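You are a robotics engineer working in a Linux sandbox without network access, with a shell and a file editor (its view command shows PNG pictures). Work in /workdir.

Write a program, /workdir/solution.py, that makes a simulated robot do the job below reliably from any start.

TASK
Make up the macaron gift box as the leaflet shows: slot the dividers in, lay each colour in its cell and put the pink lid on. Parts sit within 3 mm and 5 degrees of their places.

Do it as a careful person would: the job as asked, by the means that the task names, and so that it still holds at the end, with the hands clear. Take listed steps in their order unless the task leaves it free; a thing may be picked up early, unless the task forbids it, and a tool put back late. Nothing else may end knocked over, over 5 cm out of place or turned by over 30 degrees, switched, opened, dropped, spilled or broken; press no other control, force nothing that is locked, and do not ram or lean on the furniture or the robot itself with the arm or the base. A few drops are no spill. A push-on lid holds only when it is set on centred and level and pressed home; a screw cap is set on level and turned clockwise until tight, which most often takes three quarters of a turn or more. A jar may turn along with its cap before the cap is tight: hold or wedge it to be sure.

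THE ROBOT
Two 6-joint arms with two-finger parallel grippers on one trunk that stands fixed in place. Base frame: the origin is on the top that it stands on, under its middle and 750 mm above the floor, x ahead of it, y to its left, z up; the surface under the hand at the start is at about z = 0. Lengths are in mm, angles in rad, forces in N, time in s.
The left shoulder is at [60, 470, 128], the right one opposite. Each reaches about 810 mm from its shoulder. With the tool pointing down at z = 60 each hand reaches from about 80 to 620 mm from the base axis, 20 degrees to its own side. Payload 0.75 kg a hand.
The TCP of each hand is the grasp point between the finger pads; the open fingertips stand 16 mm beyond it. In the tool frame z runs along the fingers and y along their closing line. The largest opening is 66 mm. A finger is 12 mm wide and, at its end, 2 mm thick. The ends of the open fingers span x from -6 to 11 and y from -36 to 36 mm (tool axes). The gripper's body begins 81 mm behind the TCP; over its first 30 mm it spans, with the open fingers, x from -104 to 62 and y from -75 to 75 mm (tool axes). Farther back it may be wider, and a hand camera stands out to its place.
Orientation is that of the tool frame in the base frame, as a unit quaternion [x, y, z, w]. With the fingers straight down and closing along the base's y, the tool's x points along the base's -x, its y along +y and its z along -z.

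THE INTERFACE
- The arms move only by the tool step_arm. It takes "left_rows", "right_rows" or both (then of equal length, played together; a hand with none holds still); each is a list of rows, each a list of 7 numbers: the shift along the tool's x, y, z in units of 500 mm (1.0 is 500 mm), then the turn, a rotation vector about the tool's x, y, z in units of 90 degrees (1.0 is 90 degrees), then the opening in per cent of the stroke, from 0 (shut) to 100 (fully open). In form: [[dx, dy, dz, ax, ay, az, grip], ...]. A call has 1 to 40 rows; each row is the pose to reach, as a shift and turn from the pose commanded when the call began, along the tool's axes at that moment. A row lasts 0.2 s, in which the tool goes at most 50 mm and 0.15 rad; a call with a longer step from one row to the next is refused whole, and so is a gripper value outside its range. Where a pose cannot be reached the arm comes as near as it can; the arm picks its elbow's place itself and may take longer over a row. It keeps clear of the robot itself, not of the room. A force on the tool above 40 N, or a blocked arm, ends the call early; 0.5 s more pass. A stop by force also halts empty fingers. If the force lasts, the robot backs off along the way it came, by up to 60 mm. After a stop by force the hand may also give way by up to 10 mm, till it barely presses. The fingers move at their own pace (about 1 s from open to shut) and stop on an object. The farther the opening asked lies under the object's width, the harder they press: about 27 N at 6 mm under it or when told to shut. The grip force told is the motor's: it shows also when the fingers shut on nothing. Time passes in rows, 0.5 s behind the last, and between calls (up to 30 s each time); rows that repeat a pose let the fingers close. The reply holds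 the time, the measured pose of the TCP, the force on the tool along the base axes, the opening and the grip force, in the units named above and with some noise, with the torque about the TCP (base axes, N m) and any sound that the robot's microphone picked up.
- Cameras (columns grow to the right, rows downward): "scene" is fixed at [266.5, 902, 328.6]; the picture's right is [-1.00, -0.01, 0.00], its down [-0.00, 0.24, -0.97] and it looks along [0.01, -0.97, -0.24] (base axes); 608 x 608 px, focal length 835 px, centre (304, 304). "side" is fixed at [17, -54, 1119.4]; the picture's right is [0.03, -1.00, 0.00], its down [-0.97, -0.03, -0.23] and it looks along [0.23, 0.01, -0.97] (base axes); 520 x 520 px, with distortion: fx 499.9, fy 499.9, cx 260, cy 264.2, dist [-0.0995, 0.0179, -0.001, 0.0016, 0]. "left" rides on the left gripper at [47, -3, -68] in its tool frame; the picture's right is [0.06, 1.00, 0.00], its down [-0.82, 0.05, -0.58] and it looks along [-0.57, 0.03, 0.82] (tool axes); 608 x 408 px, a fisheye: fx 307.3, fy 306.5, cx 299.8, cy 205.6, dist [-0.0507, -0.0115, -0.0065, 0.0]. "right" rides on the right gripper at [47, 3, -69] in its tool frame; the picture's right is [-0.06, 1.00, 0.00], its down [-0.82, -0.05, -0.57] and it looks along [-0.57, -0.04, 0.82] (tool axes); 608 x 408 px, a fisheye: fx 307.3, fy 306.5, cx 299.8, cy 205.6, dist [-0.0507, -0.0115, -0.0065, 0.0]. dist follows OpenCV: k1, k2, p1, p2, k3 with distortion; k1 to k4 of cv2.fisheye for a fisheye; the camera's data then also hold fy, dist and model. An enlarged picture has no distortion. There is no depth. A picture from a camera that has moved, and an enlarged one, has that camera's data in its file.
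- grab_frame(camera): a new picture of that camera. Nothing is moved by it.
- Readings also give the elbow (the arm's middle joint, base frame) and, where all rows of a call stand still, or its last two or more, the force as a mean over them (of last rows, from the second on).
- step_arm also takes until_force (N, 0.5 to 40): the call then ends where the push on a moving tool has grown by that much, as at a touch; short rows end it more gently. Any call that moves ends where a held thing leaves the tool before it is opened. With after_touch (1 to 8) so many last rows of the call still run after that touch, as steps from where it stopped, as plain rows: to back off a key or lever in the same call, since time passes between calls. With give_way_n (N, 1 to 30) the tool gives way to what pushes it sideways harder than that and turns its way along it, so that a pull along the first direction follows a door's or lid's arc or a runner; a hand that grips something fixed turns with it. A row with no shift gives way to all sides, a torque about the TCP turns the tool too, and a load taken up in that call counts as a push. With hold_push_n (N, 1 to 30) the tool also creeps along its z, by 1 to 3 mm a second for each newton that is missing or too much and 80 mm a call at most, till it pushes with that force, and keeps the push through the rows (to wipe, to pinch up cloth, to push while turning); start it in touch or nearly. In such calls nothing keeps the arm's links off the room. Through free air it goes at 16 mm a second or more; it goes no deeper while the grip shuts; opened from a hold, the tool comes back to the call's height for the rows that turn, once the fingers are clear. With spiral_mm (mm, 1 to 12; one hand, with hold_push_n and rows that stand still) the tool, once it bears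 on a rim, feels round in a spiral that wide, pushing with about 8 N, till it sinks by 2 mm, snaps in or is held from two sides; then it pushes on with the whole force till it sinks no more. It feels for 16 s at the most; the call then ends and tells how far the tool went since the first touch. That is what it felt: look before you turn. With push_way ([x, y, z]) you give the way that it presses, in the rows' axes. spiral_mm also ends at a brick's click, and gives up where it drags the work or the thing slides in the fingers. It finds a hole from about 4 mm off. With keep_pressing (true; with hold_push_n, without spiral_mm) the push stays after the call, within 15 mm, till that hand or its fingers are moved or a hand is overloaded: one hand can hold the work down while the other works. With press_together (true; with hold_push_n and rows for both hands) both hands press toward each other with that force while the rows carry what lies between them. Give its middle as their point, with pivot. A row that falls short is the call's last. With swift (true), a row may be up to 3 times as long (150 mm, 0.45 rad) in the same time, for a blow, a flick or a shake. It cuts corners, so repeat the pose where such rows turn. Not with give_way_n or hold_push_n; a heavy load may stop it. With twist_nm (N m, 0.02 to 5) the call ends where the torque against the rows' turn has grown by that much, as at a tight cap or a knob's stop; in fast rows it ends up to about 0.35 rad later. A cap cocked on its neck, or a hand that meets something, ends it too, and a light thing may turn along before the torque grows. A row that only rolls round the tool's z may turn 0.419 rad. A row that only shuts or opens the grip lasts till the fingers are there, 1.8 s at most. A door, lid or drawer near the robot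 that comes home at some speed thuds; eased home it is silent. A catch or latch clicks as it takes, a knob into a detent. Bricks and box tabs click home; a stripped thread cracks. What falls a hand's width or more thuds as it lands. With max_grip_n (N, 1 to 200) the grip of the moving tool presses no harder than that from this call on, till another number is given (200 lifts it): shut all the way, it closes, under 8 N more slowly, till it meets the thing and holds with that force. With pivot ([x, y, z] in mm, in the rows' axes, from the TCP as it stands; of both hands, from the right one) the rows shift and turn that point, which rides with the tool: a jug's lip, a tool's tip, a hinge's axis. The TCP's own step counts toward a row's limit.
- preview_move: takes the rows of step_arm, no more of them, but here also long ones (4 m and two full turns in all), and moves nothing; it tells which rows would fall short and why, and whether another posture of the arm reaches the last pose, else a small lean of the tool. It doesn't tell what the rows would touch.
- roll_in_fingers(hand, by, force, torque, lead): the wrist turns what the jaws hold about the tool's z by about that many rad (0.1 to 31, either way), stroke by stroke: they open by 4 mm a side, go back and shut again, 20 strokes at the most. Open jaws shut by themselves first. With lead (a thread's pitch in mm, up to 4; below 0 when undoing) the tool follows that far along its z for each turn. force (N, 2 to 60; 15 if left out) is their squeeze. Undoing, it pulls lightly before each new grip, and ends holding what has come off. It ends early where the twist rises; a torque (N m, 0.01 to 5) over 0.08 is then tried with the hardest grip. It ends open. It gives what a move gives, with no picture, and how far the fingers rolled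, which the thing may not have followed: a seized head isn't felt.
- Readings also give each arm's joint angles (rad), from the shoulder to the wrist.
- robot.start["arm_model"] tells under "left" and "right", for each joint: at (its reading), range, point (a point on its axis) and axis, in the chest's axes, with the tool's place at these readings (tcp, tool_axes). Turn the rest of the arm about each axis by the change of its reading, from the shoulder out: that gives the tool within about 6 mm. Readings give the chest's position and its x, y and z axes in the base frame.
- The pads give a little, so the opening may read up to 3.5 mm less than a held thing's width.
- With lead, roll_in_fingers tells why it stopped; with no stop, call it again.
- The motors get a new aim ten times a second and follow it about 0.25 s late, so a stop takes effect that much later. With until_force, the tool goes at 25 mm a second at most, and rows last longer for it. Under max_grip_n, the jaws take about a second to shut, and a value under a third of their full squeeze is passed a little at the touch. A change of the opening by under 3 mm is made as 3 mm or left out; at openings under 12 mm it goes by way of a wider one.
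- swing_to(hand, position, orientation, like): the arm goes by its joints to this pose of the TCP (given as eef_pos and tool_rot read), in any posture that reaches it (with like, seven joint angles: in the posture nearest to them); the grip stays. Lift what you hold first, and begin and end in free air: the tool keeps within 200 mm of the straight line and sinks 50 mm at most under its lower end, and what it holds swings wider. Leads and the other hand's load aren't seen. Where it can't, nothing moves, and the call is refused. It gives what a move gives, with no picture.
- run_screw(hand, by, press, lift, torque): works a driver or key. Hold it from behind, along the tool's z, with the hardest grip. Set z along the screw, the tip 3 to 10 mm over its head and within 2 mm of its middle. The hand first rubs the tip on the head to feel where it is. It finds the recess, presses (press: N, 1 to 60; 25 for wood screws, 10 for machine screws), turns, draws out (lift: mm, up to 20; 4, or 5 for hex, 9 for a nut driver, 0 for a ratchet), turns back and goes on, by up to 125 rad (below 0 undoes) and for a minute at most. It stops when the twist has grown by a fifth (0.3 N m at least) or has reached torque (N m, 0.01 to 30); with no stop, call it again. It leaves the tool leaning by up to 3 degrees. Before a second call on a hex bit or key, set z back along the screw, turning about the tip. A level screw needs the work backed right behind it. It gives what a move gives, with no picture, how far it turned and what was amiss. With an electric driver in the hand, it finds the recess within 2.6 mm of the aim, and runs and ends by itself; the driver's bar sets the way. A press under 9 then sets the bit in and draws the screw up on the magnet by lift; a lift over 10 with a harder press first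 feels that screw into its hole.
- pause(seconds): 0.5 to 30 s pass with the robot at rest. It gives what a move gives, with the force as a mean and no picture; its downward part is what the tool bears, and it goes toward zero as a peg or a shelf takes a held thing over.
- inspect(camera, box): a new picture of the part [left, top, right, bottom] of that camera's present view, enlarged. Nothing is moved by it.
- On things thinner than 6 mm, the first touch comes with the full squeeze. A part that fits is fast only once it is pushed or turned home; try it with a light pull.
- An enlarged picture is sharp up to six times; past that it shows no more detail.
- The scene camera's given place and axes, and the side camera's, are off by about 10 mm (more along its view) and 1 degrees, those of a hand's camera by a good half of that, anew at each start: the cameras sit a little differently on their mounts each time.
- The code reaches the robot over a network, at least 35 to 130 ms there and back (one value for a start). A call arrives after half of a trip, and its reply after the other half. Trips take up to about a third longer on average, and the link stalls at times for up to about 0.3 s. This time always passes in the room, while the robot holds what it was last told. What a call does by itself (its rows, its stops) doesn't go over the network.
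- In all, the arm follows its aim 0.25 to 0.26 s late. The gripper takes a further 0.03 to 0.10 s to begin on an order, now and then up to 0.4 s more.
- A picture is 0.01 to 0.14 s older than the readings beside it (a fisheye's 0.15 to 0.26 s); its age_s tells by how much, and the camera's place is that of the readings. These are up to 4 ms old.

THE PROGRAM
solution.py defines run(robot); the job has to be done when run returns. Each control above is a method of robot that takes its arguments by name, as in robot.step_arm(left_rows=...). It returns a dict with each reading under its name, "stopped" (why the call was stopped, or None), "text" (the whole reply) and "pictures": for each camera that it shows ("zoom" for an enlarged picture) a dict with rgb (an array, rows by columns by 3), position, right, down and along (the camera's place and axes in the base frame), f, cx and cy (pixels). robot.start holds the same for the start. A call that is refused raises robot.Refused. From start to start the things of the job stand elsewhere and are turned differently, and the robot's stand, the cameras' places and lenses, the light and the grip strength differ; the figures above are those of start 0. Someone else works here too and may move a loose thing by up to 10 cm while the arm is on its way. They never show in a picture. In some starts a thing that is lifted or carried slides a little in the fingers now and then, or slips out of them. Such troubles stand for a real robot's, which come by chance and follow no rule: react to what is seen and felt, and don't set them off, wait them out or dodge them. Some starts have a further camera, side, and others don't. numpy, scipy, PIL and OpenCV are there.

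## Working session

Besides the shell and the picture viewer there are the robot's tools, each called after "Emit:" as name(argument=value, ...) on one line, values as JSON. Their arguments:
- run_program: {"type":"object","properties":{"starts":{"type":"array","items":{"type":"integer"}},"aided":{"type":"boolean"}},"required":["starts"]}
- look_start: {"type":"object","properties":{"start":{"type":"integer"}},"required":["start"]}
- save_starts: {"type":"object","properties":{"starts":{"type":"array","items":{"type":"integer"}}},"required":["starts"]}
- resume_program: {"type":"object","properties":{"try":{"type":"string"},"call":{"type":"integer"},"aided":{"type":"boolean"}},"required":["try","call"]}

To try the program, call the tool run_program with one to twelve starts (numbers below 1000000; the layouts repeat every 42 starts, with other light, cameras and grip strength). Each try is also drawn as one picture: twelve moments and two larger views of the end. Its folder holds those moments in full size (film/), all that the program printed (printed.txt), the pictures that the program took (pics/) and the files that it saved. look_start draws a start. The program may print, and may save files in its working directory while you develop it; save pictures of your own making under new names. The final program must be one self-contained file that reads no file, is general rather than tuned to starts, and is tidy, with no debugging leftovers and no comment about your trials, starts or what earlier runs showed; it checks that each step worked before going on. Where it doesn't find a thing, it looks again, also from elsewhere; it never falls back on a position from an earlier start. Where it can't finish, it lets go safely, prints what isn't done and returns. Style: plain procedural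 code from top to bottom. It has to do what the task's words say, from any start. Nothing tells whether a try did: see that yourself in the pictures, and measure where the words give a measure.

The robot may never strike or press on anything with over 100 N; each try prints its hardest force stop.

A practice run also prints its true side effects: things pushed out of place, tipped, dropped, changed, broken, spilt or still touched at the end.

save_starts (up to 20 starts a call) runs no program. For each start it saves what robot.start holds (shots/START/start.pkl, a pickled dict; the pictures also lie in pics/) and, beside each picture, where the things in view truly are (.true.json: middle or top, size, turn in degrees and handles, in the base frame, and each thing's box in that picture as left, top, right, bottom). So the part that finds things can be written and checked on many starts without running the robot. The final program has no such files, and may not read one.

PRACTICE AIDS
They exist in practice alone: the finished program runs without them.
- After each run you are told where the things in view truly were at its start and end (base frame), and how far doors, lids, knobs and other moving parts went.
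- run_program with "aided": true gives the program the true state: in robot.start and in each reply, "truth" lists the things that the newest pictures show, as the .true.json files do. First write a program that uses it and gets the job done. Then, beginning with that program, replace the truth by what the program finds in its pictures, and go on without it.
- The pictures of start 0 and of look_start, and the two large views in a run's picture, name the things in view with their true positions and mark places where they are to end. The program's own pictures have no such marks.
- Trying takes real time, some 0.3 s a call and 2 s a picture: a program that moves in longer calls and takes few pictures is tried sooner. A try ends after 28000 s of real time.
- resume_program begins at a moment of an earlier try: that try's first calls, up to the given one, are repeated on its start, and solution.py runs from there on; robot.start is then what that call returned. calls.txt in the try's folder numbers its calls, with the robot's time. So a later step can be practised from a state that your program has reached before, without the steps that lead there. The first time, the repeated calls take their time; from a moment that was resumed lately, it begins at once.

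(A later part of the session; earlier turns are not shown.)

```bash
cd /workdir && cat src/d_arms.py src/e_finding.py
```

```text
# ---------------------------------------------------------------- the arms

def set_up_arm(robot, hand):
    """Takes an arm's joints and its camera's nominal mount from what the robot tells at the start."""
    model = robot.start['arm_model'][hand]
    joints = [index for index, axis in enumerate(model['axis']) if np.any(axis)]
    axes = np.array(model['axis'], float)[joints]
    chest = np.array(robot.start['chest position'])
    tool = frame(chest + model['tcp'], Rotation.from_matrix(np.transpose(model['tool_axes'])).as_rotvec())
    mount = inverse(tool) @ camera_pose(robot.start['pictures'][hand])
    angles = np.array(model['at'])[joints]
    arms[hand] = dict(axes=axes / np.linalg.norm(axes, axis=1)[:, None], points=chest + np.array(model['point'])[joints],
                      first_angles=angles, first_tool=tool, limits=np.array(model['range'])[joints],
                      mount=mount, errors=np.zeros(16), angles=angles, command=None, moves=10, opening=FULL_GAP,
                      load=None, gap=robot.start[hand + '_finger_gap'], white=np.ones(3, np.float32), balks=[])
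    arms[hand]['command'] = angles + 0.85 * droop(hand, angles)
    add_thing(hand, hand_shape(), tool)
    for side in (-1, 1):
        add_thing(f'{hand} finger {side}', finger_shape(side), tool, hand)
    note_hand(hand)


def read_tool(hand, angles):
    """The tool's pose as the robot reads it at these joint angles, and its Jacobian."""
    arm, pose, axes, points = arms[hand], np.eye(4), [], []
    for axis, point, turn in zip(arm['axes'], arm['points'], angles - arm['first_angles']):
        axes.append(pose[:3, :3] @ axis)
        points.append(apply(pose, point))
        joint = frame(turn=axis * turn)
        joint[:3, 3] = point - joint[:3, :3] @ point
        pose = pose @ joint
    pose = pose @ arm['first_tool']
    return pose, np.c_[np.cross(axes, pose[:3, 3] - points), axes].T


def true_tool(hand, angles, errors=None):
    """The same with the arm's errors: joint offsets, sag, and a misfit at the hand."""
    errors = arms[hand]['errors'] if errors is None else errors
    sag = np.r_[0, errors[6:10], 0] * read_tool(hand, angles)[1][2] / 500
    pose, jacobian = read_tool(hand, angles + errors[:6] + sag)
    return pose @ frame(errors[10:13], errors[13:]), jacobian


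def droop(hand, angles):
    """How far the commands have to lead the joints to bear the arm's own weight."""
    levers = read_tool(hand, angles)[1][2] / 500
    return np.array([0, 0.028 * levers[1] - 0.01 * levers[2], 0.015 * levers[2], 0, 0, 0])


def solve(hand, target, angles, kinematics=true_tool):
    """The joint angles near the given ones that bring the tool to a pose, or None."""
    for _ in range(30):
        pose, jacobian = kinematics(hand, angles)
        miss = difference(pose, target)
        if np.abs(miss * (1, 1, 1, 200, 200, 200)).max() < 0.01:
            return angles
        step = np.linalg.lstsq(jacobian, miss, rcond=1e-7)[0]
        angles = angles + step / max(1, np.abs(step).max() / 0.4)
    return None


def other_hand(hand):
    return HANDS[1 - HANDS.index(hand)]


def shoulder(hand):
    return arms[hand]['points'][1]


def bearing(hand, point):
    """The heading from an arm's shoulder to a point."""
    return np.arctan2(point[1] - shoulder(hand)[1], point[0] - shoulder(hand)[0])


def posture(hand, target):
    """The joint angles for a tool pose, with the elbow up; None if that is not well within reach."""
    arm = arms[hand]
    wrist = apply(target, (0, 0, -200))
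    if not 130 < np.linalg.norm((wrist - shoulder(hand))[:2]) < np.linalg.norm(wrist - shoulder(hand)) + 1 < 597:
        return None
    outward = bearing(hand, wrist)
    seed = np.array([outward, 0.3, 1.3, 0, 1.5, wrap(outward - heading_of(target) + np.pi)])
    angles = solve(hand, target, seed * (arm['axes'][0, 2], 1, 1, 1, 1, arm['axes'][0, 2]))
    if angles is None:
        return None
    angles = wrap(angles)
    inside = np.all((angles > arm['limits'][:, 0] + 0.05) & (angles < arm['limits'][:, 1] - 0.05))
    return angles if inside and angles[2] > 0.33 and angles[4] > 0.3 else None


def elbow_jut(hand, angles):
    """How much nearer than is safe an elbow comes to the wall on the right."""
    arm = arms[hand]
    swing, tilt = (frame(turn=arm['axes'][joint] * (angles - arm['first_angles'])[joint]) for joint in (0, 1))
    elbow = shoulder(hand) + apply(swing @ tilt, arm['points'][2] - shoulder(hand))
    return max(0, room['wall'] + 93 - elbow[1])


def off_the_wall(hand, angles):
    """The same joint angles, or ones with the hand so much farther out that the elbow clears the wall."""
    pose = true_tool(hand, angles)[0]
    outward = upright((0, 0, 0), bearing(hand, pose[:3, 3]))[:3, 0]
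    while elbow_jut(hand, angles) > 0:
        pose = frame((0.5 + elbow_jut(hand, angles) / 2) * outward) @ pose
        angles, before = solve(hand, pose, angles), angles
        if angles is None:
            return before
    return angles


def crowding(target):
    """How far a hand at this pose juts toward the leaflet at the table's back, the trunk or an arm's foot."""
    corners = apply(target, [(30, 78, -85), (30, -78, -85), (-30, 78, -85), (-30, -78, -85),
                             (-135, 0, -150), (-104, 40, -85), (-104, -40, -85), (70, 0, -70)])
    x, y, z = corners.T
    leaflet = np.minimum(np.minimum(x - 0.5 * z - 430, 300 - np.abs(y)), 320 - z)
    feet = min(np.linalg.norm((corners[:4] - shoulder(hand))[:, :2], axis=1).min() for hand in HANDS)
    return max(0, leaflet.max(), (110 - np.hypot(x, y)).max(), 110 - feet)


def reachable(hand, targets):
    return all(posture(hand, target) is not None for target in targets)


def easiest(hand, options, cost=lambda option: 0):
    """Of several options, each a list of tool poses, the index of the one that the arm reaches most easily."""
    rated = []
    for index, option in enumerate(options):
        postures = [posture(hand, target) for target in option]
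        if all(angles is not None for angles in postures):
            rolls = [arms[hand]['angles'][5]] + [angles[5] for angles in postures]
            effort = np.abs(np.diff(rolls)).sum() + 10 * max(0, np.abs(rolls[1:]).max() - 2.4)
            squeeze = sum(map(crowding, option)) + max(elbow_jut(hand, angles) for angles in postures) / 3
            balks = sum(np.linalg.norm(difference(pose, target) * (1, 1, 0, 100, 100, 100)) < 30
                        for pose in arms[hand]['balks'] for target in option)
            rated.append((effort + squeeze + 30 * balks + cost(option), index))
    require(rated, f'the {hand} hand does not reach its work')
    return min(rated)[1]


def note_hand(hand):
    """Puts the hand, its fingers and its load where the newest readings say."""
    tool = true_tool(hand, arms[hand]['angles'])[0]
    place(hand, tool)
    for side in (-1, 1):
        things[f'{hand} finger {side}']['pose'] = tool @ frame((0, side * arms[hand]['gap'] / 2, 0))


def note_readings(reply):
    for hand, arm in arms.items():
        pose = frame(reply[hand + '_eef_pos'], Rotation.from_quat(reply[hand + '_tool_rot']).as_rotvec())
        seed = np.delete(reply[hand + '_joint angles'], 2)
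        angles = solve(hand, pose, seed, read_tool)
        arm.update(angles=seed if angles is None else angles, gap=reply[hand + '_finger_gap'])
        note_hand(hand)


def check_load(hand, reply):
    """Ends the attempt if what a hand held has slipped out."""
    name = arms[hand]['load']
    if name and ('left the tool' in (reply['stopped'] or '') or arms[hand]['gap'] < things[name]['width'] / 2):
        arms[hand]['load'] = things[name]['on'] = None
        raise RuntimeError(f'the {name} slipped out of the fingers')


def drive(robot, hand, commands, **limits):
    """Sends joint commands as rows. Returns whether all of them ran to their end."""
    arm = arms[hand]
    for first in range(0, len(commands), 40):
        back = inverse(read_tool(hand, arm['command'])[0])
        rows = [twist(back @ read_tool(hand, command)[0]) / np.repeat((500, np.pi / 2), 3)
                for command in commands[first:first + 40]]
        rows = [row.tolist() + [float(np.clip(100 * arm['opening'] / FULL_GAP, 0, 100))] for row in rows]
        reply = robot.step_arm(**{hand + '_rows': rows}, **limits)
        note_readings(reply)
        arm['command'] = commands[first:first + 40][-1]
        cut_short = reply['stopped'] or f'{hand} hand out of reach' in reply['text']
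        if cut_short:
            NOTE('cut short', hand, reply['stopped'], reply['text'][-420:-130] if not reply['stopped'] else '')  #dev
            arm.update(command=arm['angles'] + 0.5 * droop(hand, arm['angles']), moves=0)
        check_load(hand, reply)
        if cut_short:
            arm['balks'].append(things[hand]['pose'])
            return False
    return True


def move(robot, hand, target, pace=35, touching=False, **limits):
    """Moves the tool along a straight line, by at most pace mm a row. Returns whether it went all the way.

    Friction leaves each joint some play behind its command, so the command leads it by that much.
    Where the joints come to rest corrects the known command, unless the tool is touching something.
    """
    arm, goal = arms[hand], posture(hand, target)
    if goal is None:
        NOTE('no posture', hand, target[:3, 3], heading_of(target))  #dev
        return False
    start, origin = arm['angles'], things[hand]['pose'][:3, 3]
    distance = np.linalg.norm(target[:3, 3] - origin)
    turn = np.linalg.norm(difference(things[hand]['pose'], target)[3:])
    count = int(1.3 * max(distance / pace, turn / 0.1, np.abs(goal - start).max() / 0.1)) + 1
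    shares = np.arange(1, count + 1) / count
    angles, commands = start, [arm['command']]
    for share in shares - 0.5 * np.sin(2 * np.pi * shares) / (2 * np.pi):
        between = start + share * (goal - start)
        pose = true_tool(hand, between)[0]
        pose[:3, 3] = origin + share * (target[:3, 3] - origin)
        previous, angles = angles, solve(hand, pose, between)
        angles = off_the_wall(hand, between if angles is None else angles)
        command = angles + droop(hand, angles) + PLAY * np.clip((angles - previous) * count / 0.002, -1, 1)
        step = difference(read_tool(hand, commands[-1])[0], read_tool(hand, command)[0])
        parts = int(max(np.linalg.norm(step[:3]) / 46, np.linalg.norm(step[3:]) / 0.135)) + 1
        commands += list(np.linspace(commands[-1], command, parts + 1)[1:])
    if not drive(robot, hand, commands[1:] + commands[-1:], **limits):
        return False
    if not touching:
        arm['moves'] += 1
        arm['command'] = arm['command'] - max(0.06, 0.7 / arm['moves']) * np.clip(angles - arm['angles'], -0.02, 0.02)
    ERR(hand, angles, touching, distance)  #dev
    return True


def settle(robot, hand, target, tolerance=(0.8, 1.2), pace=20):
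    """Moves in free air, and corrects until the tool is within a tolerance sideways and in height."""
    for _ in range(6):
        if not move(robot, hand, target, pace):
            return False
        miss = difference(things[hand]['pose'], target)
        if np.linalg.norm(miss[:2]) < tolerance[0] and abs(miss[2]) < tolerance[1] and np.abs(miss[3:]).max() < 0.008:
            break
    return True


def set_fingers(robot, hand, opening, force=200):
    """Opens or shuts the fingers while the arm stands still. Returns the gap at which they stop."""
    arms[hand]['opening'] = opening
    drive(robot, hand, [arms[hand]['command']] * 3, max_grip_n=force)
    for _ in range(6):
        gap = arms[hand]['gap']
        drive(robot, hand, [arms[hand]['command']])
        if abs(arms[hand]['gap'] - gap) < 0.3:
            break
    return arms[hand]['gap']


def rise(robot, hand, height, pace=20):
    """Lifts the fingertips to a height, and draws them inward where that is out of reach."""
    pose = things[hand]['pose']
    climb = height - apply(pose, FINGERTIP)[2]
    outward = upright((0, 0, 0), bearing(hand, pose[:3, 3]))[:3, 0]
    for inward in range(0, 200, 10):
        target = frame(np.array((0, 0, climb)) - inward * outward) @ pose
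        if climb > 1 and posture(hand, target) is not None:
            return move(robot, hand, target, pace)
    return climb <= 1


def travel(robot, hand, target, height=75, pace=35):
    """Goes to a pose without letting the fingertips sink under a height on the way."""
    rise(robot, hand, height)
    above = raised(target, max(0, height - apply(target, FINGERTIP)[2]))
    if above[2, 3] > target[2, 3] + 3 and posture(hand, above) is not None:
        move(robot, hand, above, pace)
    return move(robot, hand, target, pace)


def park(robot, hand):
    """Draws a hand back to its own side of the table."""
    target = pointing(shoulder(hand) * (0, 0.9, 0) + (290, 0, 190), 0)
    if np.linalg.norm(difference(things[hand]['pose'], target)[:3]) > 30:
        travel(robot, hand, target, 110)


# ---------------------------------------------------------------- finding things

UNSEEN = frame((0, 0, -1000))
RESTING = (10, 10, 2, 0.01, 0.01, 0.08)
UNSURE = (25, 25, 25, 0.08, 0.08, 0.15)
ASKEW = (15, 15, 15, 0.15, 0.15, 0.15)
LEVEL = (0.001, 0.001, 0.001)
GRID = np.stack(np.meshgrid(np.arange(-100, 780, 4), np.arange(-700, 700, 4), indexing='ij'), -1)


def as_view(hand, picture):
    """A picture with its camera's true pose, and with its colours as shares of the table's."""
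    arm = arms[hand]
    return dict(picture, hand=hand, angles=arm['angles'], pose=things[hand]['pose'] @ arm['mount'],
                image=picture['rgb'] / arm['white'])


def take_view(robot, hand):
    return as_view(hand, robot.grab_frame(camera=hand)['pictures'][hand])


def enlarged_view(robot, hand, point, radius):
    """An enlarged picture of the room round a point."""
    lens = robot.start['pictures'][hand]
    seen = apply(inverse(things[hand]['pose'] @ arms[hand]['mount']), point)
    half = min(200, radius * lens['f'] / np.linalg.norm(seen))
    middle = np.clip(project(lens, seen)[0], half, np.array(lens['rgb'].shape[1::-1]) - half)
    part = [int(value) for value in np.r_[middle - half, middle + half]]
    return as_view(hand, robot.inspect(camera=hand, box=part)['pictures']['zoom'])


def find_mount(hand, view):
    """Finds how a camera truly sits on its hand from where it sees the fingertips."""
    tool, best = things[hand]['pose'], (None, 0)
    for shift in ((0, 0), (8, 0), (-8, 0), (0, 8), (0, -8), (8, 8), (-8, -8), (8, -8), (-8, 8)):
        if best[1] < 0.8:
            best = best_fit(best, fit(view, hand, (8, 8, 8, 0.015, 0.015, 0.015), tool @ frame(shift + (0,))))
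    if best[1] > 0.6:
        arms[hand]['mount'] = inverse(best[0]) @ view['pose']
    return best[1] > 0.6


def viewpoint(hand, point, heading=None, distance=190, lean=0):
    """A tool pose from which the camera sees a point just short of the fingertips.

    The tool leans outward by the given angle, or by the nearest one at which the arm gets there.
    """
    outward = bearing(hand, point)
    heading = outward if heading is None else heading
    for back in range(0, 300, 50):
        for angle in sorted(np.arange(-0.5, 1, 0.1), key=lambda angle: abs(angle - lean)):
            aim = upright(point, outward) @ frame(turn=(0, -angle, 0)) @ upright((0, 0, 0), heading - outward)
            target = aim @ frame((22 - 0.36 * distance, 0, distance), (0, np.pi, 0))
            target[:3, 3] -= back * upright((0, 0, 0), outward)[:3, 0]
            angles = posture(hand, target)
            if angles is not None and not elbow_jut(hand, angles):
                return target
    return things[hand]['pose']


def sweep(robot, hand, outward=0.45, stops=(180, 330, 480, 610)):
    """Pictures along the table, on a line so far from its middle toward the hand's shoulder."""
    views = []
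    for ahead in stops:
        travel(robot, hand, viewpoint(hand, (ahead, outward * shoulder(hand)[1], 0), 0, 300))
        views.append(take_view(robot, hand))
    return views


def from_above(view, height, masks):
    """The colours that a picture shows at the points of the grid, and how steeply it sees them.

    The steepness is 0 where a point is not seen, or is hidden by the hand or by one of the masking things.
    """
    hand = view['hand']
    camera = true_tool(hand, view['angles'])[0] @ arms[hand]['mount']
    points = np.c_[GRID.reshape(-1, 2), np.full(GRID.size // 2, height)]
    steep = (camera[2, 3] - height) / np.linalg.norm(points - camera[:3, 3], axis=1)
    seen = apply(inverse(camera), points)
    pixels = project(view, seen)
    clear = in_picture(view, pixels) & (steep > 0.5)
    for foot in ((0, 0, 0), shoulder('left'), shoulder('right')):
        clear &= np.linalg.norm((points - foot)[:, :2], axis=1) > 100
    to_camera = inverse(things[hand]['pose'] @ arms[hand]['mount'])
    scene = [(things[name]['shape'], to_camera @ things[name]['pose']) for name in family(hand)]
    scene += [(things[name]['shape'], inverse(camera) @ things[name]['pose']) for name in masks]
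    clear[clear] = cast(scene, seen[clear] / np.linalg.norm(seen[clear], axis=1)[:, None])[2] < 0
    colours = cv2.remap(cv2.GaussianBlur(view['image'], (0, 0), 1), pixels.reshape(GRID.shape).astype(np.float32),
                        None, cv2.INTER_LINEAR)
    return colours, (steep * clear).reshape(GRID.shape[:2])


def mosaic(views, height, masks=()):
    """The table from above, each spot from the picture that sees it most steeply, and which spots are seen."""
    colours, steep = map(np.array, zip(*(from_above(view, height, masks) for view in views)))
    return np.take_along_axis(colours, steep.argmax(0)[None, ..., None], 0)[0], steep.max(0) > 0


def find_wall(views):
    """Notes where the table ends on the right, which is where the wall stands."""
    colours, seen = mosaic(views, 0)
    table = ((likeness(colours, TABLE) > 0.5) & seen)[(GRID[:, 0, 0] > 200) & (GRID[:, 0, 0] < 640)].mean(0)
    across = GRID[0, :, 1]
    room['wall'] = across[(across < room['wall']) & (table < 0.25)].max(initial=-660)
    NOTE('wall', room['wall'])  #dev


def rectangle(half, heading, hole=(-1, -1)):
    """A filter that takes the mean over a turned rectangle of the grid, less a hole in it."""
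    span = np.arange(-36, 37) * 4
    x, y = np.meshgrid(span, span, indexing='ij')
    along = np.abs(x * np.cos(heading) + y * np.sin(heading))
    across = np.abs(y * np.cos(heading) - x * np.sin(heading))
    inside = (along <= half[0]) & (across <= half[1]) & ((along > hole[0]) | (across > hole[1]))
    return (inside / inside.sum()).astype(np.float32)


def peaks(scores, least, apart):
    """The grid indices of the highest scores that lie some mm apart, best first."""
    scores, found = scores.copy(), []
    while scores.max() > least and len(found) < 6:
        found.append(np.unravel_index(scores.argmax(), scores.shape))
        scores[np.linalg.norm(GRID - GRID[found[-1]], axis=2) < apart] = -np.inf
    return found


def candidates(views, name):
    """The likeliest poses of a thing in some pictures, by its colours and outline from above."""
    if 'macaron' in name:
        colours, seen = mosaic(views, 19)
        like = (likeness(colours, things[name]['shape']['materials'][0]) * seen).astype(np.float32)
        disc = cv2.filter2D(like, -1, rectangle((13, 13), 0))
        scores = disc - cv2.filter2D(like, -1, rectangle((34, 34), 0, (26, 26)))
        scores[(np.linalg.norm(GRID - shoulder('left')[:2], axis=2) > 600) | (GRID[..., 1] > 535)] = 0
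        for twin in things:
            if twin != name and twin[:-1] == name[:-1]:
                scores[np.linalg.norm(GRID - things[twin]['pose'][:2, 3], axis=2) < 28] = 0
        return [frame((*GRID[peak], FLOOR)) for peak in peaks(scores, 0.4, 34)[:3]]
    if 'divider' in name:
        half, hole = (half_length(name), 10), (-1, -1)
        colours, seen = mosaic(views, 14, [other for other in SEATS if other != name])
        like = likeness(colours, GOLD)
        ground = 1 - like
    else:
        half, hole, materials, height = {'box': ((102, 52), (-1, -1), (CARD, GOLD, BLUE, BEIGE, RED, ORANGE), 13),
                                         'lid': ((106, 56), (88, 38), (PINK, WINE), 22),
                                         'rack': ((65, 62), (-1, -1), (SLATE, GOLD), 8)}[name]
        colours, seen = mosaic(views, height)
        like = np.max([likeness(colours, material) for material in materials], 0)
        ground = likeness(colours, TABLE)
    like, ground = np.where(seen, like, 0.25), np.where(seen, ground, 0.5)
    headings = np.arange(0, np.pi, np.pi / 36)
    scores = np.array([cv2.filter2D(like, -1, rectangle(half, heading, hole))
                       * cv2.filter2D(ground, -1, rectangle(np.add(half, 24), heading, np.add(half, 8)))
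                       for heading in headings])
    return [upright((*GRID[peak], 0), headings[scores[:, peak[0], peak[1]].argmax()])
            for peak in peaks(scores.max(0), 0.15, 80)[:3]]


def nearest_turn(pose, old, turns):
    """The pose of a thing that looks the same so many times a turn, turned to lie nearest to its old one."""
    step = 2 * np.pi / turns
    return pose @ upright((0, 0, 0), step * np.round(wrap(heading_of(old) - heading_of(pose)) / step))


def search(view, name, slack):
    """Looks for a thing anywhere near the middle of a picture. Returns its pose and the share of its edges."""
    old, best = things[name]['pose'], (None, 0)
    for start in candidates([view], name)[:2]:
        start = nearest_turn(start, old, 2)
        for turn in (0, np.pi / 2, np.pi, -np.pi / 2) if name == 'rack' else (0,):
            best = best_fit(best, fit(view, name, slack, start @ upright((0, 0, 0), turn)))
        if best[1] > 0.75:
            break
    return best


def look(robot, hand, name, slack=RESTING):
    """Takes a picture and notes where a thing stands in it. Returns whether it was found."""
    view, thing = take_view(robot, hand), things[name]
    if 'macaron' in name:
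        return recognise_macaron(view, name)
    if 'divider' in name:
        return recognise_divider([view], name)
    expected = thing['pose'] if slack is ASKEW else upright(thing['pose'][:3, 3] * (1, 1, 0), heading_of(thing['pose']))
    pose, share = fit(view, name, slack, expected)
    if share < 0.7 or name == 'rack' and slack is UNSURE:
        pose, share = best_fit((pose, share), search(view, name, np.maximum(slack, (15, 15, 0, 0, 0, 0.1))))
    if share < 0.5:
        return False
    if slack is RESTING and np.linalg.norm(pose[:2, 3] - expected[:2, 3]) > 8:
        thing['touches'] += 1
        NOTE('MOVED', name, (pose - expected)[:3, 3], round(share, 2))  #dev
    place(name, pose)
    sightings.append(dict(hand=hand, angles=view['angles'], spot=(name, thing['touches']),
                          seen=inverse(view['pose']) @ pose))
    return True


def recognise_macaron(view, name):
    """Notes where a macaron lies in a picture: as expected, elsewhere, or on top of other things."""
    old = things[name]['pose']
    pose, share = fit(view, name, (8, 8, 2) + LEVEL, upright(old[:3, 3], heading_of(old)))
    for spot in candidates([view], name)[:2] if share < 0.7 else ():
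        for height in (0, 12, 24):
            start = upright(raised(spot, height)[:3, 3], heading_of(old))
            pose, share = best_fit((pose, share), fit(view, name, (8, 8, 3) + LEVEL, start))
    NOTE('recognise', name, round(share, 2), pose[:3, 3], (pose - old)[:3, 3])  #dev
    if share > 0.45:
        place(name, pose)
    return share > 0.45


def recognise_divider(views, name):
    """Notes how a fallen divider lies in some pictures: flat, leaning or on its edge, on the table or on things."""
    camera, best = views[0]['pose'][:3, 3], (None, 0)
    starts = [things[name]['pose'], things['box']['pose'] @ SEATS[name]]
    for spot in candidates(views[:1], name)[:2]:
        for height in (8, 28):
            middle = camera + (raised(spot, 14)[:3, 3] - camera) * (camera[2] - height) / (camera[2] - 14)
            starts += [upright(middle, heading_of(spot)) @ frame(turn=(roll, 0, 0)) @ frame((0, 0, -DIVIDER_HEIGHT / 2))
                       for roll in (0, 0.8, -0.8, 1.57, -1.57, 2.4, -2.4)]
    for pose in starts:
        shares = []
        for view, slack in zip(views, ((10, 10, 10, 0.3, 0.2, 0.2), (2, 2, 2, 0.05, 0.02, 0.02))):
            place(view['hand'], view['pose'] @ inverse(arms[view['hand']]['mount']))
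            pose, share = fit(view, name, slack, pose)
            shares.append(share * (apply(pose, things[name]['shape']['edges'])[..., 2].min() > -3.5))
        best = best_fit(best, (pose, np.mean(shares) + 0.025 * pose[2, 2]))
        DBG(pose, shares)  #dev
    if best[1] > 0.55:
        place(name, best[0])
        NOTE('recognise', name, round(best[1], 2), apply(best[0], (0, 0, 11.5)), best[0][2, :3], np.degrees(heading_of(best[0])).round())  #dev
    return best[1] > 0.55


def refine(view, name, slack, least=0.55):
    """Corrects a thing's pose from a picture that should show it. Returns whether it is about there."""
    pose, share = fit(view, name, slack)
    for shift in np.r_[np.diag(slack), -np.diag(slack)] if share <= least else ():
        other = fit(view, name, slack, things[name]['pose'] @ frame(shift[:3], shift[3:]))
        if other[1] > max(share, 0.55):
            pose, share = other
    NOTE('refine', view['hand'], name, round(share, 2), twist(inverse(things[name]['pose']) @ pose) * (1, 1, 1, 57.3, 57.3, 57.3))  #dev
    if share > least:
        place(name, pose)
    return share > least


def calibrate():
    """Finds the errors of the arms under which the sightings agree and show the things flat on the table."""
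    spread = np.tile(np.r_[0.02, 0.02, 0.02, 0.05, 0.05, 0.05, [0.015] * 4, 1, 1, 1, [0.005] * 3], len(HANDS))
    spots = {sighting['spot'] for sighting in sightings}
    groups = [[sighting['spot'] == spot for sighting in sightings] for spot in spots]

    def misfits(shares):
        errors = dict(zip(HANDS, np.split(shares * spread, len(HANDS))))
        poses = np.array([true_tool(sighting['hand'], sighting['angles'], errors[sighting['hand']])[0]
                          @ arms[sighting['hand']]['mount'] @ sighting['seen'] for sighting in sightings])
        parts = [shares, poses[:, 2, 3], 200 * poses[:, 2, :2].ravel()]
        for group in groups:
            headings = np.arctan2(poses[group, 1, 0], poses[group, 0, 0])
            flat = np.c_[poses[group, :2, 3], 150 * wrap(2 * (headings - headings[0]))]
            parts.append((flat - flat.mean(0)).ravel())
        return np.concatenate(parts)

    result = least_squares(misfits, np.concatenate([arms[hand]['errors'] for hand in HANDS]) / spread,
                           loss='soft_l1', f_scale=2, max_nfev=15)
    for hand, errors in zip(HANDS, np.split(result.x * spread, len(HANDS))):
        arms[hand]['errors'] = errors
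        note_hand(hand)
    for sighting in sightings:
        name, touches = sighting['spot']
        if touches == things[name]['touches']:
            place(name, true_tool(sighting['hand'], sighting['angles'])[0] @ arms[sighting['hand']]['mount']
                  @ sighting['seen'])
    NOTE('calibrated', len(sightings), np.sqrt(np.mean(result.fun[32:] ** 2)).round(2), np.abs(result.fun[32:]).max().round(1))  #dev


def is_unseen(name):
    return things[name]['pose'][2, 3] < -100


def hover(robot, hand, name, turn):
    """Brings a camera over a thing: across it, and then turned by an angle."""
    pose = things[name]['pose']
    outward = bearing(hand, pose[:3, 3])
    across = 0 if 'macaron' in name else wrap(2 * (heading_of(pose) - outward) + np.pi) / 2
    travel(robot, hand, viewpoint(hand, pose[:3, 3] * (1, 1, 0), outward + across + turn))


def find(robot, hand, name, slack=RESTING, views=None):
    """Looks at a thing from above. If it isn't there, looks over the table for it and tries again."""
    park(robot, other_hand(hand))
    last = things[name]['pose']
    spots = candidates(views, name) if views else [] if is_unseen(name) else [last]
    for turn in (0, 0.8):
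        for pose in spots:
            place(name, nearest_turn(pose, things[name]['pose'], 2))
            hover(robot, hand, name, turn)
            if look(robot, hand, name, slack):
                return
        if not turn:
            views = sweep(robot, hand, 0.45, (40, 180, 330, 480, 610)) + sweep(robot, hand, 0, (400, 200))
            spots = candidates(views, name)
    place(name, last)
    raise RuntimeError(f'the {name} is not to be seen')


def survey(robot, hand, names):
    """Finds the named things, and looks at them from several sides to calibrate the arm.

    Returns the pictures of the hand's side of the table.
    """
    park(robot, other_hand(hand))
    views = sweep(robot, hand)
    arms[hand]['white'] = table_colour(views)
    for view in views:
        view['image'] = view['rgb'] / arms[hand]['white']
    require(find_mount(hand, views[-1]), f'the {hand} fingers are not to be seen')
    for name in names:
        find(robot, hand, name, UNSURE, views if is_unseen(name) else None)
        calibrate()
        for turn, distance, lean in ((1.4, 150, 0), (-1.4, 160, 0.1), (0, 150, 0.4))[:3 if name == 'box' else 1]:
            point = things[name]['pose'][:3, 3]
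            travel(robot, hand, viewpoint(hand, point, bearing(hand, point) + turn, distance, lean))
            look(robot, hand, name, UNSURE)
        calibrate()
    return views
```

```bash
cd /workdir && sed -n 1,330p src/f_handling.py
```

```text
# ---------------------------------------------------------------- taking and setting down

HALF_TURNS = (upright((0, 0, 0), 0), upright((0, 0, 0), np.pi))


def tool_for(name, pose):
    """The tool pose that brings a held thing to a pose."""
    return pose @ inverse(things[name]['pose']) @ things[things[name]['on']]['pose']


def in_box(pose):
    """A pose in the box's axes, as one in the base frame."""
    return things['box']['pose'] @ pose


def against_box(name):
    """A thing's pose in the box's axes."""
    return inverse(things['box']['pose']) @ things[name]['pose']


def has_stayed(name, pose, slack):
    """Whether a thing is still at a pose, give or take so many mm or hundredths of a rad."""
    return np.abs(difference(pose, things[name]['pose']) * (1, 1, 1, 100, 100, 100)).max() < slack


def square_up(hand, name, grip):
    """Notes that a held thing sits square between the pads."""
    miss = twist(inverse(things[hand]['pose']) @ things[name]['pose'] @ grip) * (1, 0, 1, 0, 1, 0)
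    place(name, things[hand]['pose'] @ frame(miss[:3], miss[3:]) @ inverse(grip))


def drawn_back(tool, distance):
    return tool @ frame((0, 0, -distance))


def approach(robot, hand, name, grip, sight, opening):
    """Brings the open fingers up to a grip on a thing, and looks at it twice on the way. Returns the tool's goal."""
    for distance, gap, way, slack in ((55, FULL_GAP, travel, 25), (20, opening, move, 8)):
        arms[hand]['opening'], before = gap, things[name]['pose']
        require(way(robot, hand, drawn_back(before @ grip, distance)), f'the {name} is out of reach')
        require(sight() and has_stayed(name, before, slack), f'the {name} is no longer where it was')
    return things[name]['pose'] @ grip


def grasp(robot, hand, name, grip, force, widths):
    """Shuts the fingers on a thing, and makes sure by their gap that they hold it."""
    thing, opening = things[name], arms[hand]['opening']
    gap = set_fingers(robot, hand, 0, force)
    NOTE('take', name, gap, twist(inverse(things[hand]['pose']) @ thing['pose'] @ grip)[:3])  #dev
    if not widths[0] < gap < widths[1]:
        set_fingers(robot, hand, opening)
        raise RuntimeError(f'the fingers missed the {name}')
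    thing.update(on=hand, width=gap, taken_at=thing['pose'] @ grip, touches=thing['touches'] + 1)
    arms[hand]['load'] = name
    square_up(hand, name, grip)


def take(robot, hand, name, grip, sight, opening, force, widths):
    target = approach(robot, hand, name, grip, sight, opening)
    move(robot, hand, target, 8, touching=True)
    require(abs((inverse(target) @ things[hand]['pose'])[2, 3]) < 5, f'the fingers did not get down to the {name}')
    settle(robot, hand, target, (1.2, 1), 8)
    grasp(robot, hand, name, grip, force, widths)


def carry(robot, name, pose, pace=5):
    """Moves a held thing to a pose where it may touch something."""
    move(robot, things[name]['on'], tool_for(name, pose), pace, touching=True)
    NOTE('carry', twist(inverse(pose) @ things[name]['pose']) * (1, 1, 1, 57.3, 57.3, 57.3), arms[things[name]['on']]['gap'])  #dev


def lift_off(robot, hand):
    """Draws the empty fingers clear of the work and opens them."""
    height = apply(things[hand]['pose'], FINGERTIP)[2]
    if height < 120 and not move(robot, hand, drawn_back(things[hand]['pose'], 25), 10):
        rise(robot, hand, height + 25, 10)
    arms[hand]['opening'] = FULL_GAP
    rise(robot, hand, 85)


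def let_go(robot, name, opening):
    hand = things[name]['on']
    arms[hand]['load'] = things[name]['on'] = None
    set_fingers(robot, hand, opening)
    lift_off(robot, hand)


def put_back(robot, hand):
    """Sets what a hand holds down where it took it."""
    name = arms[hand]['load']
    travel(robot, hand, raised(things[name]['taken_at'], 30))
    move(robot, hand, things[name]['taken_at'], 6, touching=True)
    let_go(robot, name, arms[hand]['gap'] + 12)


def bring_over_box(robot, name, pose):
    """Carries a held thing to a pose in the box's axes, and makes sure that the box is still there."""
    hand, before = things[name]['on'], things['box']['pose']
    require(travel(robot, hand, tool_for(name, in_box(pose)), 70, 25), 'the box is out of reach')
    require(look(robot, hand, 'box') and has_stayed('box', before, 20), 'the box has moved')


def clearance(tool, other):
    """The room between two hands."""
    low, high = np.array((-135, -78, -200)), np.array((70, 78, -50))
    points = np.stack(np.meshgrid(*np.linspace(low, high, 5).T), -1).reshape(-1, 3)
    points = apply(inverse(other) @ tool, np.r_[points, [(0, 36, 16), (0, -36, 16)]])
    return np.linalg.norm(points - np.clip(points, low, high), axis=1).min()


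def post_watcher(robot, hand, work):
    """Puts the other hand where it sees the box from a corner, clear of a hand's working pose."""
    box, watcher = things['box']['pose'], other_hand(hand)
    options = []
    for corner in (0.6, 0.85, np.pi - 0.85, np.pi - 0.6):
        for turn in HALF_TURNS:
            for distance in (240, 280, 320):
                aim = box @ turn @ upright((0, 0, 0), corner)
                options.append([pointing(apply(aim, (-distance, 0, 90)), heading_of(aim), 0.3)])

    def cost(option):
        return max(0, 50 - clearance(option[0], work)) + np.linalg.norm((option[0] - box)[:3, 3]) / 100

    post = options[easiest(watcher, options, cost)][0]
    if np.abs(difference(things[watcher]['pose'], post) * (1, 1, 1, 200, 200, 200)).max() > 20:
        if clearance(things[hand]['pose'], post) < 150:
            park(robot, hand)
        travel(robot, watcher, post, 100)
    room.update(watcher=watcher, post=None)


def watch(robot, name, slack, least=0.55):
    """Lets the watching camera measure where a thing is against the box. Returns whether it saw both.

    The box tells where that camera truly is, which is kept for its next pictures from the same post.
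    """
    watcher, unsure = room['watcher'], (12, 12, 12, 0.03, 0.03, 0.04)
    if room['post'] is not None:
        place(watcher, room['post'])
        unsure = (5, 5, 1, 0.005, 0.005, 0.03)
    view = enlarged_view(robot, watcher, apply(things['box']['pose'], (0, 0, 25)), 130)
    box, share = fit(view, 'box', unsure, along=[name])
    NOTE('watch box', round(share, 2), difference(things['box']['pose'], box) * (1, 1, 1, 57.3, 57.3, 57.3))  #dev
    if share < 0.55:
        return False
    change = things['box']['pose'] @ inverse(box)
    room['post'] = change @ things[watcher]['pose']
    place(watcher, room['post'])
    return refine(dict(view, pose=change @ view['pose']), name, slack, least)


# ---------------------------------------------------------------- the box

def stretch(box, hands):
    """How far some arms have to reach to work in a box that stands at a pose."""
    spots = {'left': [cell + (0,) for cell in PLAN], 'right': [(-50, 0, 0), (50, 0, 0)]}
    return max(np.linalg.norm((apply(box, spots[hand]) - shoulder(hand))[:, :2], axis=1).max() for hand in hands)


def workable(box, hands, margin=0):
    """Whether a box at a pose is within the reach of some arms and leaves their hands room by the trunk."""
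    nearest = np.linalg.norm(apply(box, [cell + (0,) for cell in PLAN])[:, :2], axis=1).min()
    return stretch(box, hands) < 562 - margin and nearest > 112 + margin


def free_room(views):
    """For each point of the grid, how far it is from the nearest thing other than the box."""
    colours, seen = mosaic(views, 13)
    within = apply(inverse(things['box']['pose']), np.dstack([GRID, 0 * seen]))
    taken = seen & (likeness(colours, TABLE) < 0.2) & np.any(np.abs(within[..., :2]) > (130, 80), 2)
    taken = cv2.morphologyEx(taken.astype(np.uint8), cv2.MORPH_OPEN, np.ones((3, 3)))
    return 4 * cv2.distanceTransform(1 - taken, cv2.DIST_L2, 5)


def places_for_box(spaces):
    """Free places where both arms reach the box, the best first."""
    now = things['box']['pose']
    footprint = [(x, y, 0) for x in np.linspace(-106, 106, 9) for y in np.linspace(-56, 56, 5)]
    rated = []
    for x in range(170, 330, 10):
        for y in range(-60, 100, 10):
            for heading in np.arange(0, np.pi, np.pi / 12):
                pose = nearest_turn(upright((x, y, 0), heading), now, 2)
                free = spaces[tuple(((apply(pose, footprint)[:, :2] - GRID[0, 0]) / 4).round().astype(int).T)].min()
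                if free > 10 and workable(pose, HANDS, 8):
                    reach = max(535, stretch(pose, ['left']), stretch(pose, ['right']) + 15)
                    way = np.abs(difference(now, pose)) @ (0.01, 0.01, 0, 0, 0, 2)
                    rated.append((reach + max(0, 30 - free) + 10 * (not workable(pose, HANDS, 20)) + way, pose))
    return [pose for _, pose in sorted(rated, key=lambda entry: entry[0])]


def plan_box_move(hands, spaces):
    """One of some hands, its grip on a long wall beside an empty cell, and a better place for the box."""
    now = things['box']['pose']
    grips = [pointing((x, 50.5 * np.sign(y), RIM - 13), heading) for x, y in PLAN for heading in (0, np.pi)
             if (x, y) not in map(cell_round, MACARONS)]
    for goal in places_for_box(spaces)[:20:4]:
        for hand in hands:
            plans = [(hand, grip, goal @ turn) for grip in grips for turn in HALF_TURNS]
            options = [[raised(now @ grip, 55), raised(end @ grip, 55)] for _, grip, end in plans]
            if any(reachable(hand, option) for option in options):
                return plans[easiest(hand, options, lambda option: abs((inverse(now) @ option[0])[0, 3]) / 20)]
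    raise RuntimeError('the box cannot be brought within reach')


def bring_box_within_reach(robot, workers):
    """Carries the box by a wall to where both arms reach into it, unless the named ones do already."""
    if workable(things['box']['pose'], workers):
        return
    hands = sorted((hand for hand in HANDS if not arms[hand]['load']),
                   key=lambda hand: np.linalg.norm(things['box']['pose'][:3, 3] - shoulder(hand)))
    park(robot, other_hand(hands[0]))
    hand, grip, goal = plan_box_move(hands, free_room(sweep(robot, hands[0], 0, (180, 300, 420))))
    NOTE('box move', hand, things['box']['pose'][:3, 3], goal[:3, 3], np.degrees(heading_of(goal)).round(), stretch(goal, HANDS))  #dev
    park(robot, other_hand(hand))
    take(robot, hand, 'box', grip, lambda: look(robot, hand, 'box'), 22, 200, (0.7, 5))
    rise(robot, hand, 55, 10)
    carry(robot, 'box', raised(goal, 42), 20)
    carry(robot, 'box', raised(goal, -1), 8)
    let_go(robot, 'box', 22)
    find(robot, hand, 'box')
    require(workable(things['box']['pose'], workers), 'the box is still out of reach')


# ---------------------------------------------------------------- the dividers

SEATS = {'long divider': upright((0, 0, FLOOR), 0), 'short divider 1': upright((0, 0, FLOOR), np.pi / 2),
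         'short divider 2': upright((50, 0, FLOOR), np.pi / 2), 'short divider 3': upright((-50, 0, FLOOR), np.pi / 2)}
DIVIDER_GRIP = pointing((-22, 0, DIVIDER_HEIGHT - 11), 0)


def pitched(name, seat, inboard, height, slope):
    """A divider's pose in the box: its near end so far from the wall and over the rim, its far end higher by slope."""
    half = half_length(name)
    return seat @ frame((inboard - half - 0.5, 0, RIM - FLOOR + height), (0, -slope / (2 * half), 0)) @ frame((half, 0, 0))


def end_heights(name):
    """How high a divider's two lower corners are over the box's floor."""
    return apply(against_box(name), [(-half_length(name), 0, 0), (half_length(name), 0, 0)])[:, 2] - FLOOR


def see_divider(robot, name):
    return look(robot, 'right', 'rack') and refine(take_view(robot, 'right'), name, (3, 0.7, 0.5, 0.02, 0.005, 0.01))


def fetch_divider(robot, name, work):
    options = [[raised(things[name]['pose'] @ turn @ DIVIDER_GRIP, 55), work] for turn in HALF_TURNS]
    place(name, things[name]['pose'] @ HALF_TURNS[easiest('right', options)])
    take(robot, 'right', name, DIVIDER_GRIP, lambda: see_divider(robot, name), 20, 200, (0.35, 4))
    rise(robot, 'right', 50, 8)


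def finger_space(name, tool, opening):
    """How far the open fingers and the hand at a pose are from the table and from all things but one."""
    edges = things['left finger 1']['shape']['edges']
    points = np.linspace(edges[:, 0], edges[:, 1], 20).reshape(-1, 3) + (0, opening / 2, 0)
    points = np.r_[points, [(-104, 75, -81), (62, 75, -81)]]
    points = apply(tool, np.r_[points, points * (1, -1, 1)])
    gaps = [points[:, 2].min()]
    for other in set(things) - set(family('left') + family('right') + [name]):
        planes = things[other]['shape']['planes']
        gaps.append((planes[..., :3] @ apply(inverse(things[other]['pose']), points).T + planes[..., 3:]).max(1).min())
    return min(gaps)


def edge_grips(name):
    """Grips across a divider's two long edges, each far enough from its middle to leave room for the other hand."""
    return [turn @ frame((side * along, 0, DIVIDER_HEIGHT / 2), (-np.pi / 2, 0, 0)) @ pointing((0, 0, -4), heading)
            for along in np.arange(26, half_length(name) - 5, 8) for side in (-1, 1)
            for heading in (0, np.pi) for turn in HALF_TURNS]


def pick_up_divider(robot, name):
    """Finds a fallen divider and takes it: by its faces if it stands, else by its edges."""
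    hands = sorted(HANDS, key=lambda hand: np.linalg.norm(things[name]['pose'][:3, 3] - shoulder(hand)))
    find(robot, hands[0], name)
    views = []
    for turn in (0, 1.2):
        hover(robot, hands[0], name, turn)
        views.append(take_view(robot, hands[0]))
    require(recognise_divider(views, name), f'the {name} is not to be seen')
    pose = things[name]['pose']
    grips = [(turn @ DIVIDER_GRIP, 12) for turn in HALF_TURNS] + [(grip, 31) for grip in edge_grips(name)]
    grips = [(grip, opening) for grip, opening in grips if (pose @ grip)[2, 2] < -0.6]
    for hand in hands:
        options = [[drawn_back(pose @ grip, 55), pose @ grip] for grip, _ in grips]
        spaces = {id(option): finger_space(name, drawn_back(option[1], 6), opening) for option, (_, opening) in zip(options, grips)}
        NOTE('plan', hand, len(spaces), max(spaces.values(), default=None))  #dev
        if any(reachable(hand, option) for option in options):
            break
    grip, opening = grips[easiest(hand, options, lambda option: 10 * max(0, 2.5 - spaces[id(option)]) + np.linalg.norm(option[1][:3, 3] - pose[:3, 3]) / 20)]
    park(robot, other_hand(hand))

    def sight():
        return refine(take_view(robot, hand), name, (3, 3, 1.5, 0.03, 0.01, 0.03), 0.4)

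    if opening == 12:
        place(name, pose @ grip @ inverse(DIVIDER_GRIP))
        take(robot, hand, name, DIVIDER_GRIP, sight, opening, 200, (0.35, 4))
    else:
        target = approach(robot, hand, name, grip, sight, opening)
        settle(robot, hand, drawn_back(target, 9), pace=8)
        move(robot, hand, target, 3, touching=True)
        grasp(robot, hand, name, grip, 8, (19, 26))
    move(robot, hand, drawn_back(things[hand]['pose'], 20), 5, touching=True)
    rise(robot, hand, 75, 10)


def hand_over(robot, name):
    """Tilts a divider that is held by its edges toward the other hand, which takes it by its faces."""
    giver, thing = things[name]['on'], things[name]
    taker = other_hand(giver)
    require(refine(take_view(robot, giver), name, (3, 3, 3, 0.08, 0.08, 0.03), 0.3), f'the {name} is not to be seen in the fingers')
    within = inverse(thing['pose']) @ things[giver]['pose']
    if within[0, 3] < 0:
        place(name, thing['pose'] @ HALF_TURNS[1])
    lean = np.sign(within[0, 3] * within[1, 3]) * np.pi / 4
    poses = [upright((300, y, 95), heading + turn) @ frame(turn=(lean, 0, 0))
             for y in (-130, -60, 0) for heading in (0.2, 0, -0.2) for turn in (0, np.pi)]
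    poses = [pose for pose in poses if pose[1, 2] * shoulder(taker)[1] > 0 and reachable(giver, [tool_for(name, pose)])]
    options = [[drawn_back(pose @ DIVIDER_GRIP, 55), pose @ DIVIDER_GRIP] for pose in poses]
    pose = poses[easiest(taker, options, lambda option: option[1][1, 3] / 40)]
    park(robot, taker)
    require(travel(robot, giver, tool_for(name, pose), 85, 20), f'the {giver} hand does not reach the other')
    travel(robot, taker, things[name]['pose'] @ frame((0, 60 * np.sign(lean), 0)) @ drawn_back(DIVIDER_GRIP, 100))
    require(refine(take_view(robot, taker), name, (8, 8, 8, 0.06, 0.06, 0.06)), f'the {name} is not to be seen')
    take(robot, taker, name, DIVIDER_GRIP, lambda: refine(take_view(robot, taker), name, (2, 3, 0.3, 0.02, 0.002, 0.02), 0.4),
```

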